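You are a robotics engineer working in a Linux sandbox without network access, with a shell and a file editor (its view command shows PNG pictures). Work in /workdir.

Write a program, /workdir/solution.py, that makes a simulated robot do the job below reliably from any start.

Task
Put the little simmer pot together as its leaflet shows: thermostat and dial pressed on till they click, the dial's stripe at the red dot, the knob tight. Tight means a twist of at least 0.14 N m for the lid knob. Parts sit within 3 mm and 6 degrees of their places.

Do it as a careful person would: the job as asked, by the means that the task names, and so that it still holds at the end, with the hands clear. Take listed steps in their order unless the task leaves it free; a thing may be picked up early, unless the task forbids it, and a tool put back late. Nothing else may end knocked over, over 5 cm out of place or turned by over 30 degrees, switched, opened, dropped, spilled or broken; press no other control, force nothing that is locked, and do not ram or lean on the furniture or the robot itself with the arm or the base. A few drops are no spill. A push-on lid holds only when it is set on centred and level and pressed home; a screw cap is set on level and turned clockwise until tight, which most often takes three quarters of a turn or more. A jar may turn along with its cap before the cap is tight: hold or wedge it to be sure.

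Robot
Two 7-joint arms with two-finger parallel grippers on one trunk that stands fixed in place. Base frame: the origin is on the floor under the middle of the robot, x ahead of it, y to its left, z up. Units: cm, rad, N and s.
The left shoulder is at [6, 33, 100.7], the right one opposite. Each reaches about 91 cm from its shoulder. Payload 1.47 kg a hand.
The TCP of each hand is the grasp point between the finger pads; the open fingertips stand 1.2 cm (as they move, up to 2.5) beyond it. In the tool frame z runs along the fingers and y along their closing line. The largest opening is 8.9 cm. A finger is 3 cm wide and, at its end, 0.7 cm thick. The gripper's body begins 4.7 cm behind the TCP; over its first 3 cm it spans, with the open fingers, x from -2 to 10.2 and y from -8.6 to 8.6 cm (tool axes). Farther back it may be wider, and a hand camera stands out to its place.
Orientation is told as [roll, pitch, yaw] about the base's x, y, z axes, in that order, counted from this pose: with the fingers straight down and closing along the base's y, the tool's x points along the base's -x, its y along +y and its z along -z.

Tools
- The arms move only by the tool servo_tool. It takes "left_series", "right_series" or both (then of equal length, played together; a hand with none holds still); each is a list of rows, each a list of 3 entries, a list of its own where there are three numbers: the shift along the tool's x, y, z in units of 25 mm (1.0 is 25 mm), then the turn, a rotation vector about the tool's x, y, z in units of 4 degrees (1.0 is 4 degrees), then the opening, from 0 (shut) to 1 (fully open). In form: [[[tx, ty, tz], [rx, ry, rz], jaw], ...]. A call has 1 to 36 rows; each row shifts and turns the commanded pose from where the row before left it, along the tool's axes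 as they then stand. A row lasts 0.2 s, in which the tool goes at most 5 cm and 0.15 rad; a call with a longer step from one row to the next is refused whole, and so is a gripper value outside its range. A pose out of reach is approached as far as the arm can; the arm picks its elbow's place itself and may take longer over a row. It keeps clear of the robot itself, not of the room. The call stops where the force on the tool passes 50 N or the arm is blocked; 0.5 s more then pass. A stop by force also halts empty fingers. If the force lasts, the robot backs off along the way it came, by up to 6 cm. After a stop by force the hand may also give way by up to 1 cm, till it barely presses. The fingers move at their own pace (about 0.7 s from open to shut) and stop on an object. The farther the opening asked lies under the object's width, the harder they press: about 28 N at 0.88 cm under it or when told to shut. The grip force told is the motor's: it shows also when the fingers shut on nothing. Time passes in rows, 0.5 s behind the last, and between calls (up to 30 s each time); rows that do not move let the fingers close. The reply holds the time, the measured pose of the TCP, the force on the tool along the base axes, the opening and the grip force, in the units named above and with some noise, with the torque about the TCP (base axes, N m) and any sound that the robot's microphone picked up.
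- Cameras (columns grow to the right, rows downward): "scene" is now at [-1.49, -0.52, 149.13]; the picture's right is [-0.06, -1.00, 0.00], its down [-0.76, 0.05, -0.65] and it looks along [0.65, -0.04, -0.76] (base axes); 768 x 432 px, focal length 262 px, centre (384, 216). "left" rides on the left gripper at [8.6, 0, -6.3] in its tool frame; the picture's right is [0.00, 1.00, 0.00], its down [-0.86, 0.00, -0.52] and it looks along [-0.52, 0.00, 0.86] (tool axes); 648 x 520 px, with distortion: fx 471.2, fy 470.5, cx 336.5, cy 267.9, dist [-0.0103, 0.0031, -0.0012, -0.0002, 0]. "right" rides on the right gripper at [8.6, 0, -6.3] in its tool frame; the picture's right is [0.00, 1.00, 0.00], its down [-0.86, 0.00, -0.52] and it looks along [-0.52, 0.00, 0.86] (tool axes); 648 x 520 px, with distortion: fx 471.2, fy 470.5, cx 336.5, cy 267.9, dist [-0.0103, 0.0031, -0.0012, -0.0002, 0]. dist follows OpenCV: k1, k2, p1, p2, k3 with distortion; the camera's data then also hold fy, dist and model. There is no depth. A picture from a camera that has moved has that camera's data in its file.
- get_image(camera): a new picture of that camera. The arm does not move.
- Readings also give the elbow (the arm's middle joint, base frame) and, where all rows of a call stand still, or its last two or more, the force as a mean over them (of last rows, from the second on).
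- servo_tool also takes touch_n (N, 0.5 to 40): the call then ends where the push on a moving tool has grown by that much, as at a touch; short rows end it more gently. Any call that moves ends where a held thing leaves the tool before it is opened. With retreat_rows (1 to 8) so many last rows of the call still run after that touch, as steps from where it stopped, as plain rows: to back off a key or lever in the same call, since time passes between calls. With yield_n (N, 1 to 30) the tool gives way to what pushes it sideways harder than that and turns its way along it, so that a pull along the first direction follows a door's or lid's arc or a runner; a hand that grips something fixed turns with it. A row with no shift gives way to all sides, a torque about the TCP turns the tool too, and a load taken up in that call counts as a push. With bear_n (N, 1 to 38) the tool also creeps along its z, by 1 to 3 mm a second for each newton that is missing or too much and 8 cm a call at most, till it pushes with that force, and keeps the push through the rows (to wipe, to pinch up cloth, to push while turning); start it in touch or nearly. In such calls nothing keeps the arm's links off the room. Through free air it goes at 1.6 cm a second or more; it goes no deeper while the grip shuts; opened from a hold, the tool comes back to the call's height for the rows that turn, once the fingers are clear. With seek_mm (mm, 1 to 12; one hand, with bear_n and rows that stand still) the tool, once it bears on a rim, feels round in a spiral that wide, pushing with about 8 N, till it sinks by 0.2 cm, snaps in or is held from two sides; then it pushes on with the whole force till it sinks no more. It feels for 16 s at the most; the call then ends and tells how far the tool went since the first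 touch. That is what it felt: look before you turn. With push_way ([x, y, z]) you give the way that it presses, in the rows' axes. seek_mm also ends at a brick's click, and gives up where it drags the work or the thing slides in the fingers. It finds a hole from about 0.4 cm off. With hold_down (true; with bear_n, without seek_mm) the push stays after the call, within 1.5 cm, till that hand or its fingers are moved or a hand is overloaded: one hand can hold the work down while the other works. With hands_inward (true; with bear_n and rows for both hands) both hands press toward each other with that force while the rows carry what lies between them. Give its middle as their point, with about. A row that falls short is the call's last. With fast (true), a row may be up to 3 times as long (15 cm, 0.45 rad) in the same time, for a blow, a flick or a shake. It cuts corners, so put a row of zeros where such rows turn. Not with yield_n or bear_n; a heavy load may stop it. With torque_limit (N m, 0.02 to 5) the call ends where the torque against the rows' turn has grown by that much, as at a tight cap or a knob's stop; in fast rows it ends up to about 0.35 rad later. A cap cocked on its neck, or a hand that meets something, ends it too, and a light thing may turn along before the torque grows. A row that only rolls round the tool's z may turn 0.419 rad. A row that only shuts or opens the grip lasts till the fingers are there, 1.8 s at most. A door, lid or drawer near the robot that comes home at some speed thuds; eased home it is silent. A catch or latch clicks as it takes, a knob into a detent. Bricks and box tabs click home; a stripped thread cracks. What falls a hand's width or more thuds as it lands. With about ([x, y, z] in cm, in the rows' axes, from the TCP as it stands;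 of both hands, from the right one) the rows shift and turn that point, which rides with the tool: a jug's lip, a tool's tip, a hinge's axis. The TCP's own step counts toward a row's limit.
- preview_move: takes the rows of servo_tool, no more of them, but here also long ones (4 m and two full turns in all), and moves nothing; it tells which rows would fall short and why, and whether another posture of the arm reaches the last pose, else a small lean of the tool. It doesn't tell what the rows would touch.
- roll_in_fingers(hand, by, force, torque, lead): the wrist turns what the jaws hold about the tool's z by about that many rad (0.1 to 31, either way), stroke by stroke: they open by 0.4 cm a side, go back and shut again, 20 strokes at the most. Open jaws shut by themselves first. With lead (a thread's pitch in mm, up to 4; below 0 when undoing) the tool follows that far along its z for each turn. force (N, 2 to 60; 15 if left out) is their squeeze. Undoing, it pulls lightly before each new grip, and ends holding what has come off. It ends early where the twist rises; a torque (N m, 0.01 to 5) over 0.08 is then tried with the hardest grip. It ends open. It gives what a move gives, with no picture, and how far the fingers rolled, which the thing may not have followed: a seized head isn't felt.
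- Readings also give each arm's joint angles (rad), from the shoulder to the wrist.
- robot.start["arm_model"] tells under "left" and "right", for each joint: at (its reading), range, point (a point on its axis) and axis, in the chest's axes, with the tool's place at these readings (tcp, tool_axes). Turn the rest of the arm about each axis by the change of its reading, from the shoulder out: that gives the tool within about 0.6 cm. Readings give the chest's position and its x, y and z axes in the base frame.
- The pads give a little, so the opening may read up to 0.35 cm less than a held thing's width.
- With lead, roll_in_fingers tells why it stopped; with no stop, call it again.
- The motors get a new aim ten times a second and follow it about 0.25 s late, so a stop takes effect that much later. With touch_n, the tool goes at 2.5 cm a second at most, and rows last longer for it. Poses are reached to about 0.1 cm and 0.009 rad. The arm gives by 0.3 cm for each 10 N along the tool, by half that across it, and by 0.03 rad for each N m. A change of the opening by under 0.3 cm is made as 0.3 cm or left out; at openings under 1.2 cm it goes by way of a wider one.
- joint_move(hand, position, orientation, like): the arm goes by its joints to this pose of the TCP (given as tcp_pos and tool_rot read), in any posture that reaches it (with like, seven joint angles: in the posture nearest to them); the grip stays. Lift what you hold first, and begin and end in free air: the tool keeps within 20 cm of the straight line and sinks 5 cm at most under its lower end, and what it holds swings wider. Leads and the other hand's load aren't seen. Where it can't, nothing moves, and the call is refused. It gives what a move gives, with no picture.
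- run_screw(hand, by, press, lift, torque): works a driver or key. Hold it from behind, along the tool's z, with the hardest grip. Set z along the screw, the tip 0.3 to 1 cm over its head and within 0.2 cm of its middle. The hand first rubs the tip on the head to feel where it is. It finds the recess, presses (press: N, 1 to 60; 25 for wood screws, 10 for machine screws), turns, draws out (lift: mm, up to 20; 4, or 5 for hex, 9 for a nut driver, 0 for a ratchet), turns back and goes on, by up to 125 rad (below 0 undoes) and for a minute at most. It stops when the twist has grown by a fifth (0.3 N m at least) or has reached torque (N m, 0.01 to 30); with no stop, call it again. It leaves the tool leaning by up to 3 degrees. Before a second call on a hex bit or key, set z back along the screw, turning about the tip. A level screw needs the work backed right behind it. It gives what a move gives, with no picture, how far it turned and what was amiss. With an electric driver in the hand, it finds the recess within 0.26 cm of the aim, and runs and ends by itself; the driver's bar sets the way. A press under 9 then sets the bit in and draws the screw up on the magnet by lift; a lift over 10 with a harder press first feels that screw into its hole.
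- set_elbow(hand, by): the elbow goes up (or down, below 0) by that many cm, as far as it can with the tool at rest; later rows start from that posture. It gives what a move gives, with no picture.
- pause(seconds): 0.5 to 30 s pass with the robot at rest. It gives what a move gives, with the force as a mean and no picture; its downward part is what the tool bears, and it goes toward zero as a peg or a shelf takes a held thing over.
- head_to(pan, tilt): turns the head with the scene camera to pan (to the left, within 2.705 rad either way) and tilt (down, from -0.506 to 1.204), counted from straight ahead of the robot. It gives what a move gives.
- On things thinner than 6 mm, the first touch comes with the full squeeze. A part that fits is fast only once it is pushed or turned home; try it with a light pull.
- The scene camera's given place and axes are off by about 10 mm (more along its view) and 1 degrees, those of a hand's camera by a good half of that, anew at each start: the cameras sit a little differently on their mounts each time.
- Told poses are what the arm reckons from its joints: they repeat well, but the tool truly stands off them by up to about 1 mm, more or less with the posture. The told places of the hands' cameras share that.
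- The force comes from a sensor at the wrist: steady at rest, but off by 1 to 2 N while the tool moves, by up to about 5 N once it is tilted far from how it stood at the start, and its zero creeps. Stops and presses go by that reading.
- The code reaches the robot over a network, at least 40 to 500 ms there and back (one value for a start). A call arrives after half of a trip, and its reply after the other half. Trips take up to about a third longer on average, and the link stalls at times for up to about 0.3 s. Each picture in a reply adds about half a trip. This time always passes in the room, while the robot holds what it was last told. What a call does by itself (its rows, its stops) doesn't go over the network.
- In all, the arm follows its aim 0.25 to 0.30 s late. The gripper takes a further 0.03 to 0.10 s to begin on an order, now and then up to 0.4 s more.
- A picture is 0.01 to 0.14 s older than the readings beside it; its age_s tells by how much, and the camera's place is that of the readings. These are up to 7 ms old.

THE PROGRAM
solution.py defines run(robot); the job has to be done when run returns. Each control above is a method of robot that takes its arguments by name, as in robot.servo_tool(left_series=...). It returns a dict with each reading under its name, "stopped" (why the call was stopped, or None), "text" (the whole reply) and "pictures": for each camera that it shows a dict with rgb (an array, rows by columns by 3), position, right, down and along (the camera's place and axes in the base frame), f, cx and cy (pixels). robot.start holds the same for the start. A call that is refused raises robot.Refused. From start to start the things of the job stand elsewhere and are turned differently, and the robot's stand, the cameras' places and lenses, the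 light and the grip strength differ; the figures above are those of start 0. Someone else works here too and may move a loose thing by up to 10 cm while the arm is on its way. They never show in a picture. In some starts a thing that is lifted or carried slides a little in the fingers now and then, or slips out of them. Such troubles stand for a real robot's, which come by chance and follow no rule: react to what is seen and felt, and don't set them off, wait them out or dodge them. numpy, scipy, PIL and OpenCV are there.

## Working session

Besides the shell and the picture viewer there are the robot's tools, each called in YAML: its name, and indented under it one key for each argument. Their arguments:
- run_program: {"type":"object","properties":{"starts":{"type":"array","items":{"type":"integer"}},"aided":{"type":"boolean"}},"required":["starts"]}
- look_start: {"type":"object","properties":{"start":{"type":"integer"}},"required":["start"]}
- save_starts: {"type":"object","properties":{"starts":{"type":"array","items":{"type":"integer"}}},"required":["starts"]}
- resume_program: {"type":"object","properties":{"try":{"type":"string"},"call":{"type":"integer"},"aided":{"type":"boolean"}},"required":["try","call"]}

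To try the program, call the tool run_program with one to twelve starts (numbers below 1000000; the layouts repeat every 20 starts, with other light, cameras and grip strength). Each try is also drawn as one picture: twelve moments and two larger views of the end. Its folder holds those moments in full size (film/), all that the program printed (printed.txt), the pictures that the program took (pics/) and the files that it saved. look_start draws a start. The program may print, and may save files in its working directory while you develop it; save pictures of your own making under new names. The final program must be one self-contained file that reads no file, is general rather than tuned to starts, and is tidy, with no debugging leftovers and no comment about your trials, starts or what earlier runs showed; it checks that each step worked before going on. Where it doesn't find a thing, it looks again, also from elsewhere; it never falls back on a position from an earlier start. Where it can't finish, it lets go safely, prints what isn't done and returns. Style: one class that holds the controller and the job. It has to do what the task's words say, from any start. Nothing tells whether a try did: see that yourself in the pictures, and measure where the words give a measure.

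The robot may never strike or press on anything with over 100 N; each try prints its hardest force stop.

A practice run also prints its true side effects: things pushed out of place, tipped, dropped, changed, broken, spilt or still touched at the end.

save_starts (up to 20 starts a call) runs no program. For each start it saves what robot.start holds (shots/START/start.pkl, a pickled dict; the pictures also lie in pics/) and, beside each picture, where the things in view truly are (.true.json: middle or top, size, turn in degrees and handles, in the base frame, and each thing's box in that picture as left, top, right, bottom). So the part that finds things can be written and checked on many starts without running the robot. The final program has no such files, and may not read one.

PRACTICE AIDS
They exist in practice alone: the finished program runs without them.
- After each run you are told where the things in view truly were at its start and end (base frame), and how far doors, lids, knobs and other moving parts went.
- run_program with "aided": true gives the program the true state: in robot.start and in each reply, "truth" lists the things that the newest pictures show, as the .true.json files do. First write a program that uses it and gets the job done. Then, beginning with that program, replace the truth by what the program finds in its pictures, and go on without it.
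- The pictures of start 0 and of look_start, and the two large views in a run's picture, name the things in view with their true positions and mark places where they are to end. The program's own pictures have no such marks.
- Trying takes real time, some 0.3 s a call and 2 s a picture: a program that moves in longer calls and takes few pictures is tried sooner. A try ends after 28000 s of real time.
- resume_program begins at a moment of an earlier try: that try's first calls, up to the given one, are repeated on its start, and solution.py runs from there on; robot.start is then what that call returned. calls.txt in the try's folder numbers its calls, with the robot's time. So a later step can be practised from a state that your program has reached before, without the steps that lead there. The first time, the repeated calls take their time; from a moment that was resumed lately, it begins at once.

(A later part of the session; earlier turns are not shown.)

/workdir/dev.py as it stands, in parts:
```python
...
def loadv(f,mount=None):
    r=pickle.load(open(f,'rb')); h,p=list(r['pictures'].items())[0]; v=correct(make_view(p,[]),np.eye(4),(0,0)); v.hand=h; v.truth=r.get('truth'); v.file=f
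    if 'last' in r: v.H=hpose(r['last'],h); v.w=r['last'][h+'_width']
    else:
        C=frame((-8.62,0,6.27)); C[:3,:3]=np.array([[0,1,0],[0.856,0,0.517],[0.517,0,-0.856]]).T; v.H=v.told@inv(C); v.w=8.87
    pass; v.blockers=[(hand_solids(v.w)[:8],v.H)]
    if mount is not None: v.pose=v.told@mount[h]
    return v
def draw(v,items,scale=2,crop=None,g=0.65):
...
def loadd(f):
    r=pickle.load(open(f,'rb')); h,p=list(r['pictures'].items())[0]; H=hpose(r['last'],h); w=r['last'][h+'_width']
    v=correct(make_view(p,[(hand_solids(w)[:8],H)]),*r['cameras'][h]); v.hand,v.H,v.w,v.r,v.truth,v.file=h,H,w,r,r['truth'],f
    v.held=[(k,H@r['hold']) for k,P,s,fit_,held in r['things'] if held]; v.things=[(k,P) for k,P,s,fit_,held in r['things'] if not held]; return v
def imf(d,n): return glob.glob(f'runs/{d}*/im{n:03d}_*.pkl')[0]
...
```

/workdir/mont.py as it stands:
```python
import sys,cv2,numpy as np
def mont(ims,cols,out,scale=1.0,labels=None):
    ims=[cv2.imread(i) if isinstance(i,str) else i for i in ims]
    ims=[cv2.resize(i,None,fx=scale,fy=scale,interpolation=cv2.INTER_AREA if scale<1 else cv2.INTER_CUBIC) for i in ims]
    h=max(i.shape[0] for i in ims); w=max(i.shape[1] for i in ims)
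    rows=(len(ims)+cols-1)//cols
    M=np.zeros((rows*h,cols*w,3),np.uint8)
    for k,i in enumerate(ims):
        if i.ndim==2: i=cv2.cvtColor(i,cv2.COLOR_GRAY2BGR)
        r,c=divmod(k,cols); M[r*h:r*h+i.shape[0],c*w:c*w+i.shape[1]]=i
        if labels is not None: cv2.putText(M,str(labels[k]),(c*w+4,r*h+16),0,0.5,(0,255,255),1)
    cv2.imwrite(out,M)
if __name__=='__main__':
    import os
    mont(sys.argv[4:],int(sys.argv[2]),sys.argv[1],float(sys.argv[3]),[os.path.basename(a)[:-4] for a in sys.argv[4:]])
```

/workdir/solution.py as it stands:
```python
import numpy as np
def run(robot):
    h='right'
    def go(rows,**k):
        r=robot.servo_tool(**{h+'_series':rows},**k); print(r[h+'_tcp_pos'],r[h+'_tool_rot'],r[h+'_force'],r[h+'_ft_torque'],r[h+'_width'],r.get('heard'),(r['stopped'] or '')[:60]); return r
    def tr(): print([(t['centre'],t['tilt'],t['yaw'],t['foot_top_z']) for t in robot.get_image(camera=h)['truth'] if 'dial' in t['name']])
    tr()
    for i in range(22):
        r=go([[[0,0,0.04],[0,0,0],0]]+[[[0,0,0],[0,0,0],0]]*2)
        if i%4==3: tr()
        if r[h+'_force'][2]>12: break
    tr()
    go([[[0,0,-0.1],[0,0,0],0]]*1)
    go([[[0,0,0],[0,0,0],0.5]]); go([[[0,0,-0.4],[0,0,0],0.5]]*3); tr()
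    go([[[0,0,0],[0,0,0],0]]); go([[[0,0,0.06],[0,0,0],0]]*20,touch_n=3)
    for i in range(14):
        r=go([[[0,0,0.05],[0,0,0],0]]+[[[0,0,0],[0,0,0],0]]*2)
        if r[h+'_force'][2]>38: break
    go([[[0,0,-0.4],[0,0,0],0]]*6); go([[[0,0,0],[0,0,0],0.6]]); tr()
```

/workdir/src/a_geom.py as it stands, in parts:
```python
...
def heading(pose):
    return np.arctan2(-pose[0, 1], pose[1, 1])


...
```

resume_program:
  try: "010_start7"
  call: 46
  aided: true

```text
start 7: the program ran to its end; ended at 160 s after 51 calls; force stops 0; side effects: none; picture: runs/012_start7/film.png
truly, at the start (base frame, cm): simmer pot base middle [48.8, 0.2, 76.8], turned -90.0 degrees; gold heat shield middle [55.1, 39.6, 74.7], turned -89.0 degrees; ceramic spacer middle [41.3, 22.9, 74.9], turned -10.0 degrees; ceramic spacer middle [38.4, 17.9, 74.9], turned 4.0 degrees; ceramic spacer middle [30.0, 15.8, 74.9], turned 14.0 degrees; grey heating plate middle [35.3, 37.0, 75.0], turned 152.0 degrees; white pot shell middle [55.1, 20.9, 79.1], turned -8.0 degrees; black side handle middle [32.0, -12.3, 75.0], turned -98.0 degrees; black side handle middle [32.6, 9.3, 75.0], turned 2.0 degrees; little crock middle [54.7, -18.6, 78.0], turned -81.0 degrees; little glass lid middle [51.2, -39.4, 76.4], turned -10.0 degrees; blue thermostat middle [38.9, 12.7, 75.0], turned 74.0 degrees; lid knob middle [38.0, -24.9, 75.3], turned -122.0 degrees; orange dial middle [40.1, -31.9, 74.9], turned 67.0 degrees
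truly, at the end (base frame, cm): simmer pot base middle [48.9, 0.3, 76.8], turned -90.0 degrees; gold heat shield middle [55.1, 39.6, 74.7], turned -89.0 degrees; ceramic spacer middle [41.3, 22.9, 74.9], turned -10.0 degrees; ceramic spacer middle [38.4, 17.9, 74.9], turned 4.0 degrees; ceramic spacer middle [30.0, 15.8, 74.9], turned 14.0 degrees; grey heating plate middle [35.3, 37.0, 75.0], turned 152.0 degrees; white pot shell middle [55.1, 20.9, 79.1], turned -8.0 degrees; black side handle middle [32.0, -12.3, 75.0], turned -98.0 degrees; black side handle middle [32.6, 9.3, 75.0], turned 2.0 degrees; little crock middle [54.7, -18.6, 78.0], turned -81.0 degrees; little glass lid middle [51.2, -39.4, 76.4], turned -10.0 degrees; blue thermostat middle [38.9, 12.7, 75.0], turned 74.0 degrees; lid knob middle [38.0, -24.9, 75.3], turned -122.0 degrees; orange dial middle [42.0, 0.3, 77.1], turned -91.0 degrees; simmer pot leaflet middle [78.0, 2.6, 87.3], turned -95.0 degrees
.75 None 
[42.09, 0.27, 78.97] [0.007, -0.007, -0.468] [-2.3, -2.4, 9.3] [-0.05, 0.1, -0.01] 2.75 None 
[42.09, 0.27, 78.96] [0.007, -0.007, -0.468] [-3.0, -3.2, 11.3] [-0.06, 0.12, -0.01] 2.75 None 
[([42.0, 0.3, 77.2], 0, -89.0, [76.3, 78.1])]
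[42.09, 0.28, 78.96] [0.007, -0.007, -0.468] [-3.8, -4.0, 13.4] [-0.07, 0.14, 0.0] 2.75 None 
[([42.0, 0.3, 77.2], 0, -89.0, [76.3, 78.1])]
[42.08, 0.27, 78.97] [0.009, -0.009, -0.47] [-0.8, -2.2, 8.6] [-0.02, 0.07, -0.01] 2.75 None 
[42.04, 0.24, 78.96] [0.005, -0.007, -0.468] [0.1, -0.2, 0.3] [0.05, 0.02, 0.0] 4.48 None 
[41.99, 0.22, 81.57] [0.007, -0.007, -0.468] [0.2, -0.1, -0.2] [0.02, 0.03, -0.01] 4.48 None 
[([42.0, 0.3, 77.2], 0, -89.0, [76.3, 78.1])]
[42.0, 0.24, 81.59] [0.007, -0.007, -0.468] [0.2, 0.0, 0.0] [0.0, 0.03, -0.02] 0.0 None 
[42.02, 0.27, 80.58] [0.005, -0.007, -0.468] [-0.2, -0.2, 0.7] [0.01, -0.01, -0.02] 0.0 None stopped in row 10 (right hand): the force on the tool change
[42.03, 0.28, 80.58] [0.007, -0.007, -0.468] [-0.2, -0.2, 2.6] [0.02, 0.01, -0.02] 0.0 None 
[42.04, 0.26, 80.57] [0.007, -0.005, -0.468] [-0.7, 0.3, 3.5] [0.0, 0.05, -0.02] 0.0 None 
[42.05, 0.27, 80.57] [0.005, -0.007, -0.468] [-1.7, -1.5, 6.9] [-0.04, 0.06, -0.02] 0.0 None 
[42.05, 0.28, 80.56] [0.005, -0.007, -0.468] [-3.3, -3.1, 11.0] [-0.09, 0.1, -0.02] 0.0 None 
[42.05, 0.28, 80.55] [0.005, -0.007, -0.468] [-4.0, -3.9, 13.1] [-0.1, 0.13, -0.02] 0.0 None 
[42.05, 0.28, 80.55] [0.007, -0.005, -0.468] [-4.6, -3.2, 14.6] [-0.08, 0.15, -0.02] 0.0 None 
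[42.05, 0.29, 80.54] [0.007, -0.005, -0.468] [-5.3, -3.8, 16.4] [-0.11, 0.17, -0.02] 0.0 None 
[42.04, 0.3, 80.45] [0.007, -0.004, -0.468] [-5.4, -4.1, 16.9] [-0.08, 0.23, -0.01] 0.0 snap 
[42.05, 0.3, 80.45] [0.005, -0.005, -0.468] [-5.9, -6.1, 19.5] [-0.13, 0.26, 0.03] 0.0 None 
[42.05, 0.31, 80.45] [0.007, -0.005, -0.468] [-7.4, -6.0, 22.7] [-0.12, 0.28, 0.0] 0.0 None 
[42.06, 0.32, 80.45] [0.007, -0.005, -0.468] [-8.2, -6.7, 24.8] [-0.13, 0.29, 0.02] 0.0 None 
[42.06, 0.32, 80.45] [0.007, -0.005, -0.466] [-8.9, -7.4, 26.8] [-0.17, 0.32, -0.02] 0.0 None 
[42.07, 0.34, 80.45] [0.007, -0.005, -0.468] [-9.8, -8.1, 28.9] [-0.17, 0.34, -0.01] 0.0 None 
[42.07, 0.35, 80.44] [0.007, -0.005, -0.466] [-10.6, -8.8, 31.0] [-0.22, 0.35, 0.02] 0.0 None 
[41.95, 0.22, 84.93] [0.009, -0.012, -0.47] [-0.1, -0.1, 0.2] [0.03, -0.01, -0.02] 0.0 None 
[41.93, 0.23, 84.9] [0.007, -0.012, -0.468] [0.2, -0.2, 0.2] [0.03, 0.04, -0.02] 5.32 None 
[([42.0, 0.3, 77.1], 0, -91.0, [76.2, 78.0])]
```

```bash
cd /workdir; cut -c1-200 runs/012_start7/printed.txt
```

```text
[([42.0, 0.3, 78.7], 0, -89.0, [77.7, 79.6])]
[42.03, 0.25, 80.32] [0.007, -0.007, -0.468] [-0.2, 0.1, 0.2] [-0.01, -0.02, -0.01] 2.75 None 
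[42.04, 0.23, 80.21] [0.007, -0.007, -0.468] [-0.1, 0.1, 0.2] [-0.01, 0.0, -0.01] 2.75 None 
[42.05, 0.24, 80.13] [0.007, -0.007, -0.468] [-0.1, 0.1, 0.2] [-0.01, 0.0, -0.01] 2.75 None 
[42.05, 0.25, 80.03] [0.007, -0.007, -0.468] [-0.1, 0.2, 0.2] [-0.02, -0.01, -0.01] 2.75 None 
[([42.0, 0.3, 78.2], 0, -89.0, [77.3, 79.2])]
[42.04, 0.22, 79.92] [0.007, -0.007, -0.468] [-0.2, 0.1, 0.4] [-0.01, -0.02, 0.0] 2.75 None 
[42.04, 0.23, 79.83] [0.007, -0.007, -0.468] [0.1, 0.1, 0.4] [-0.01, 0.02, -0.01] 2.75 None 
[42.05, 0.25, 79.71] [0.007, -0.007, -0.468] [-0.1, 0.0, 0.0] [0.0, -0.01, 0.0] 2.75 None 
[42.06, 0.23, 79.61] [0.007, -0.007, -0.468] [-0.2, 0.2, 0.2] [-0.02, -0.02, -0.02] 2.75 None 
[([42.0, 0.3, 77.8], 0, -89.0, [76.9, 78.7])]
[42.04, 0.23, 79.5] [0.007, -0.007, -0.468] [-0.2, 0.1, 0.2] [0.0, -0.02, -0.01] 2.75 None 
[42.04, 0.22, 79.41] [0.007, -0.007, -0.468] [-0.2, 0.1, 0.2] [-0.01, -0.02, -0.01] 2.75 None 
[42.07, 0.21, 79.3] [0.007, -0.007, -0.468] [-0.2, -0.1, 0.1] [0.01, -0.03, -0.01] 2.75 None 
[42.05, 0.23, 79.21] [0.007, -0.007, -0.468] [0.1, 0.0, 0.4] [0.0, 0.02, -0.01] 2.75 None 
[([42.0, 0.3, 77.4], 0, -89.0, [76.5, 78.3])]
[42.04, 0.23, 79.08] [0.007, -0.007, -0.468] [0.3, -0.1, 0.2] [0.01, 0.05, 0.0] 2.75 None 
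[42.06, 0.23, 79.0] [0.007, -0.007, -0.468] [0.1, -0.1, 0.2] [0.01, 0.02, -0.01] 2.75 None 
[42.08, 0.25, 78.98] [0.007, -0.007, -0.468] [0.3, 0.0, 2.0] [0.02, 0.02, -0.01] 2.75 None 
[42.08, 0.26, 78.97] [0.007, -0.007, -0.468] [-0.5, -0.8, 4.8] [0.01, 0.05, -0.01] 2.75 None 
[([42.0, 0.3, 77.2], 0, -89.0, [76.3, 78.1])]
[42.09, 0.26, 78.97] [0.007, -0.007, -0.468] [-0.5, -0.7, 4.9] [0.0, 0.04, -0.01] 2.75 None 
[42.09, 0.27, 78.97] [0.007, -0.007, -0.468] [-1.6, -1.7, 7.2] [-0.02, 0.07, 0.0] 2.75 None 
[42.09, 0.27, 78.97] [0.007, -0.007, -0.468] [-2.3, -2.4, 9.3] [-0.05, 0.1, -0.01] 2.75 None 
[42.09, 0.27, 78.96] [0.007, -0.007, -0.468] [-3.0, -3.2, 11.3] [-0.06, 0.12, -0.01] 2.75 None 
[([42.0, 0.3, 77.2], 0, -89.0, [76.3, 78.1])]
[42.09, 0.28, 78.96] [0.007, -0.007, -0.468] [-3.8, -4.0, 13.4] [-0.07, 0.14, 0.0] 2.75 None 
[([42.0, 0.3, 77.2], 0, -89.0, [76.3, 78.1])]
[42.08, 0.27, 78.97] [0.009, -0.009, -0.47] [-0.8, -2.2, 8.6] [-0.02, 0.07, -0.01] 2.75 None 
[42.04, 0.24, 78.96] [0.005, -0.007, -0.468] [0.1, -0.2, 0.3] [0.05, 0.02, 0.0] 4.48 None 
[41.99, 0.22, 81.57] [0.007, -0.007, -0.468] [0.2, -0.1, -0.2] [0.02, 0.03, -0.01] 4.48 None 
[([42.0, 0.3, 77.2], 0, -89.0, [76.3, 78.1])]
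[42.0, 0.24, 81.59] [0.007, -0.007, -0.468] [0.2, 0.0, 0.0] [0.0, 0.03, -0.02] 0.0 None 
[42.02, 0.27, 80.58] [0.005, -0.007, -0.468] [-0.2, -0.2, 0.7] [0.01, -0.01, -0.02] 0.0 None stopped in row 10 (right hand): the force on the tool change
[42.03, 0.28, 80.58] [0.007, -0.007, -0.468] [-0.2, -0.2, 2.6] [0.02, 0.01, -0.02] 0.0 None 
[42.04, 0.26, 80.57] [0.007, -0.005, -0.468] [-0.7, 0.3, 3.5] [0.0, 0.05, -0.02] 0.0 None 
[42.05, 0.27, 80.57] [0.005, -0.007, -0.468] [-1.7, -1.5, 6.9] [-0.04, 0.06, -0.02] 0.0 None 
[42.05, 0.28, 80.56] [0.005, -0.007, -0.468] [-3.3, -3.1, 11.0] [-0.09, 0.1, -0.02] 0.0 None 
[42.05, 0.28, 80.55] [0.005, -0.007, -0.468] [-4.0, -3.9, 13.1] [-0.1, 0.13, -0.02] 0.0 None 
[42.05, 0.28, 80.55] [0.007, -0.005, -0.468] [-4.6, -3.2, 14.6] [-0.08, 0.15, -0.02] 0.0 None 
[42.05, 0.29, 80.54] [0.007, -0.005, -0.468] [-5.3, -3.8, 16.4] [-0.11, 0.17, -0.02] 0.0 None 
[42.04, 0.3, 80.45] [0.007, -0.004, -0.468] [-5.4, -4.1, 16.9] [-0.08, 0.23, -0.01] 0.0 snap 
[42.05, 0.3, 80.45] [0.005, -0.005, -0.468] [-5.9, -6.1, 19.5] [-0.13, 0.26, 0.03] 0.0 None 
[42.05, 0.31, 80.45] [0.007, -0.005, -0.468] [-7.4, -6.0, 22.7] [-0.12, 0.28, 0.0] 0.0 None 
[42.06, 0.32, 80.45] [0.007, -0.005, -0.468] [-8.2, -6.7, 24.8] [-0.13, 0.29, 0.02] 0.0 None 
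[42.06, 0.32, 80.45] [0.007, -0.005, -0.466] [-8.9, -7.4, 26.8] [-0.17, 0.32, -0.02] 0.0 None 
[42.07, 0.34, 80.45] [0.007, -0.005, -0.468] [-9.8, -8.1, 28.9] [-0.17, 0.34, -0.01] 0.0 None 
[42.07, 0.35, 80.44] [0.007, -0.005, -0.466] [-10.6, -8.8, 31.0] [-0.22, 0.35, 0.02] 0.0 None 
[41.95, 0.22, 84.93] [0.009, -0.012, -0.47] [-0.1, -0.1, 0.2] [0.03, -0.01, -0.02] 0.0 None 
[41.93, 0.23, 84.9] [0.007, -0.012, -0.468] [0.2, -0.2, 0.2] [0.03, 0.04, -0.02] 5.32 None 
[([42.0, 0.3, 77.1], 0, -91.0, [76.2, 78.0])]
```

```bash
cd /workdir
cat > x1.py <<'E'
import numpy as np
def run(robot):
    h='right'
    def show(r): print(r[h+'_tcp_pos'],r[h+'_tool_rot'],r[h+'_force'],r[h+'_ft_torque'],r[h+'_width'],r[h+'_finger_force'],r.get('heard'),(r['stopped'] or '')[:260]); return r
    def go(rows,**k): return show(robot.servo_tool(**{h+'_series':rows},**k))
    def tr(): print('   ',[(t['name'][-5:],t['centre'],t['tilt'],t['yaw']) for t in robot.get_image(camera=h)['truth'] if t['name'].split()[-1] in('knob','lid','crock','base')])
    Z=[0,0,0]; tr()
    go([[Z,Z,0]]*3,bear_n=6); tr()
    for k in range(3):
        for i in range(3 if k==0 else 8):
            r=go([[Z,[0,0,1.5],0]]*5,bear_n=8,torque_limit=0.2); tr()
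            if r['stopped']: break
        if r['stopped']: break
        go([[Z,Z,0.5]]); go([[Z,[0,0,-5],0.5]]*12); go([[Z,Z,0]])
    print(r['text'][:200],r['text'][-500:])
    go([[Z,Z,0]]*3)
    r=go([[Z,[0,0,0.5],0]]*10,bear_n=15,torque_limit=0.3); tr()
    go([[Z,Z,0.5]]); go([[[0,0,-0.5],Z,0.5]]*4); tr()
E
cp x1.py solution.py
```

```text
(no output)
```

resume_program:
  try: "010_start7"
  call: 364
  aided: true

```text
start 7: the program ran to its end; ended at 704 s after 56 calls; force stops 0; side effects: mini crock is still touched; picture: runs/013_start7/film.png
truly, at the start (base frame, cm): simmer pot base middle [48.8, 0.2, 76.8], turned -90.0 degrees; gold heat shield middle [55.1, 39.6, 74.7], turned -89.0 degrees; ceramic spacer middle [41.3, 22.9, 74.9], turned -10.0 degrees; ceramic spacer middle [38.4, 17.9, 74.9], turned 4.0 degrees; ceramic spacer middle [30.0, 15.8, 74.9], turned 14.0 degrees; grey heating plate middle [35.3, 37.0, 75.0], turned 152.0 degrees; white pot shell middle [55.1, 20.9, 79.1], turned -8.0 degrees; black side handle middle [32.0, -12.3, 75.0], turned -98.0 degrees; black side handle middle [32.6, 9.3, 75.0], turned 2.0 degrees; little crock middle [54.7, -18.6, 78.0], turned -81.0 degrees; little glass lid middle [51.2, -39.4, 76.4], turned -10.0 degrees; blue thermostat middle [38.9, 12.7, 75.0], turned 74.0 degrees; lid knob middle [38.0, -24.9, 75.3], turned -122.0 degrees; orange dial middle [40.1, -31.9, 74.9], turned 67.0 degrees
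truly, at the end (base frame, cm): simmer pot base middle [48.8, 0.2, 76.8], turned -91.0 degrees; gold heat shield middle [57.5, 10.1, 76.5], turned -145.0 degrees; ceramic spacer middle [41.3, 22.8, 74.9], turned -10.0 degrees; ceramic spacer middle [55.4, 0.1, 79.6], turned 25.0 degrees; grey heating plate middle [51.4, 0.2, 80.6], turned 148.0 degrees; white pot shell middle [53.7, 22.7, 79.1], turned -11.0 degrees; black side handle middle [43.7, -14.1, 75.0], turned 16.0 degrees; black side handle middle [39.7, 14.8, 75.0], turned -5.0 degrees; little crock middle [50.9, 0.3, 84.3], turned 66.0 degrees; little glass lid middle [37.1, 0.6, 78.7], turned 14.0 degrees; lid knob middle [69.7, -47.3, 75.4], turned 169.0 degrees; orange dial middle [42.0, 0.3, 77.2], turned -91.0 degrees; simmer pot leaflet middle [78.0, 2.6, 87.3], turned -95.0 degrees
0.012, 0.01, 2.065] [0.5, 0.1, 0.5] [-0.03, 0.09, -0.02] 0.0 22.9 None 
    [(' base', [48.8, 0.2, 76.8], 0, -91.0), ('crock', [49.5, 0.3, 83.9], 19, -55.0), ('s lid', [37.2, 0.9, 78.8], 31, 15.0), (' knob', [69.7, -47.3, 75.4], 67, 169.0)]
[51.65, 0.32, 86.75] [-0.007, 0.014, 1.546] [-0.9, 1.3, 2.5] [-0.1, -0.06, 0.0] 0.0 22.8 None 
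    [(' base', [48.8, 0.2, 76.8], 0, -91.0), ('crock', [49.7, 0.2, 83.9], 16, -55.0), ('s lid', [37.2, 0.7, 78.8], 31, 15.0), (' knob', [69.7, -47.3, 75.4], 67, 169.0)]
[51.63, 0.29, 86.35] [-0.01, 0.014, 1.022] [-1.5, 0.7, 4.6] [-0.08, -0.08, -0.01] 0.0 23.3 None 
    [(' base', [48.8, 0.2, 76.8], 0, -91.0), ('crock', [49.9, 0.1, 84.1], 15, -57.0), ('s lid', [37.2, 0.7, 78.8], 31, 15.0), (' knob', [69.7, -47.3, 75.4], 67, 169.0)]
[51.5, 0.27, 86.35] [-0.018, 0.012, 1.025] [-1.9, 0.4, 1.5] [-0.03, 0.02, -0.03] 4.35 0.0 None 
[51.63, 0.26, 86.25] [-0.007, -0.018, -1.068] [-1.4, -0.2, 1.4] [-0.03, 0.01, -0.02] 4.4 0.0 None 
[51.67, 0.3, 86.32] [-0.006, -0.014, -1.071] [-1.5, -0.2, 3.1] [0.01, -0.05, -0.03] 0.0 22.6 None 
t: 688.6
left_tcp_pos: [35.98, 26.96, 109.93]
left_tool_rot: [-0.004, -0.003, 1.571]
left_force: [-0.8, 0.4, 0.6]
left_ft_torque: [-0.03, -0.1, 0.0]
left_width: 5.4
left_finger_force: 0.1
left_joint a .12]
right_tcp_pos: [51.63, 0.29, 86.35]
right_tool_rot: [-0.01, 0.014, 1.022]
right_force: [-1.5, 0.7, 4.6]
right_ft_torque: [-0.08, -0.08, -0.01]
right_width: 0.0
right_finger_force: 23.3
right_joint angles: [0.806, 0.436, -0.197, 1.777, 0.082, 0.948, 2.697]
right_elbow: [18.51, -21.39, 125.1]
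right joints allow a turn about the tool's z of: [0.873, -6.283]
chest position: [-0.02, -0.0, 100.71]
chest axes: [[1.0, 0.0, 0.0001], [0.0, 1.0, 0.0], [-0.0001, 0.0, 1.0]]
head pan, tilt: [0.08, 0.958]
[51.67, 0.3, 86.31] [-0.006, -0.014, -1.071] [-1.5, -0.2, 3.2] [0.02, -0.06, -0.03] 0.0 22.8 None 
[51.85, 0.53, 86.22] [0.023, -0.016, -1.416] [-2.4, 0.8, 14.1] [-0.02, -0.44, -0.01] 0.0 22.6 None 
    [(' base', [48.8, 0.2, 76.8], 0, -91.0), ('crock', [50.1, 0.4, 84.2], 13, 64.0), ('s lid', [37.2, 0.6, 78.7], 31, 14.0), (' knob', [69.7, -47.3, 75.4], 67, 169.0)]
[51.73, 0.55, 86.22] [0.033, -0.02, -1.415] [-1.7, 0.1, 0.6] [-0.06, -0.02, -0.03] 4.43 0.0 None 
[51.53, 0.34, 90.08] [-0.004, -0.017, -1.423] [-2.5, 0.2, -1.2] [-0.06, 0.13, -0.01] 4.43 0.1 None 
    [(' base', [48.8, 0.2, 76.8], 0, -91.0), ('crock', [50.9, 0.3, 84.3], 16, 66.0), ('s lid', [37.1, 0.6, 78.7], 31, 14.0), (' knob', [69.7, -47.3, 75.4], 67, 169.0)]
```

```bash
cd /workdir; python3 - <<'E'
from dev import *
ims=[]
for f in [imf('010',43),imf('010',42)]+glob.glob('runs/009_start2*/*crock.pkl')+glob.glob('runs/009_start31/*crock.pkl'):
    v=loadd(f) if '010' in f else loadv(f)
    ims.append(draw(v,[],1,g=0.5))
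    if '010' in f: print(f,v.H[:3,3],[t for t in v.truth if 'crock' in t['name']],v.r['last']['right_force'],v.r['last']['right_ft_torque'],heading(v.H))
v=loadd(imf('010',19)); ims.append(draw(v,[],1,g=0.5))
mont(ims,3,'v/a.png',0.8)
E
```

```text
runs/010_start7/im043_right.pkl [45.52 -1.57 96.68] [{'name': 'little crock', 'centre': [51.3, 0.1, 91.1], 'size': [14.8, 14.8, 8.0], 'yaw': -70.0, 'tilt': 6, 'foot_top_z': [86.1, 96.0]}] [0.6, 0.0, -3.3] [-0.09, 0.37, -0.01] 1.841
runs/010_start7/im042_right.pkl [ 48.25 -18.74  98.05] [{'name': 'little crock', 'centre': [54.7, -18.6, 78.0], 'size': [14.8, 14.8, 8.0], 'yaw': -81.0, 'tilt': 0, 'foot_top_z': [74.0, 82.0]}] [0.6, -0.1, 0.4] [0.0, 0.09, -0.02] 1.609
```

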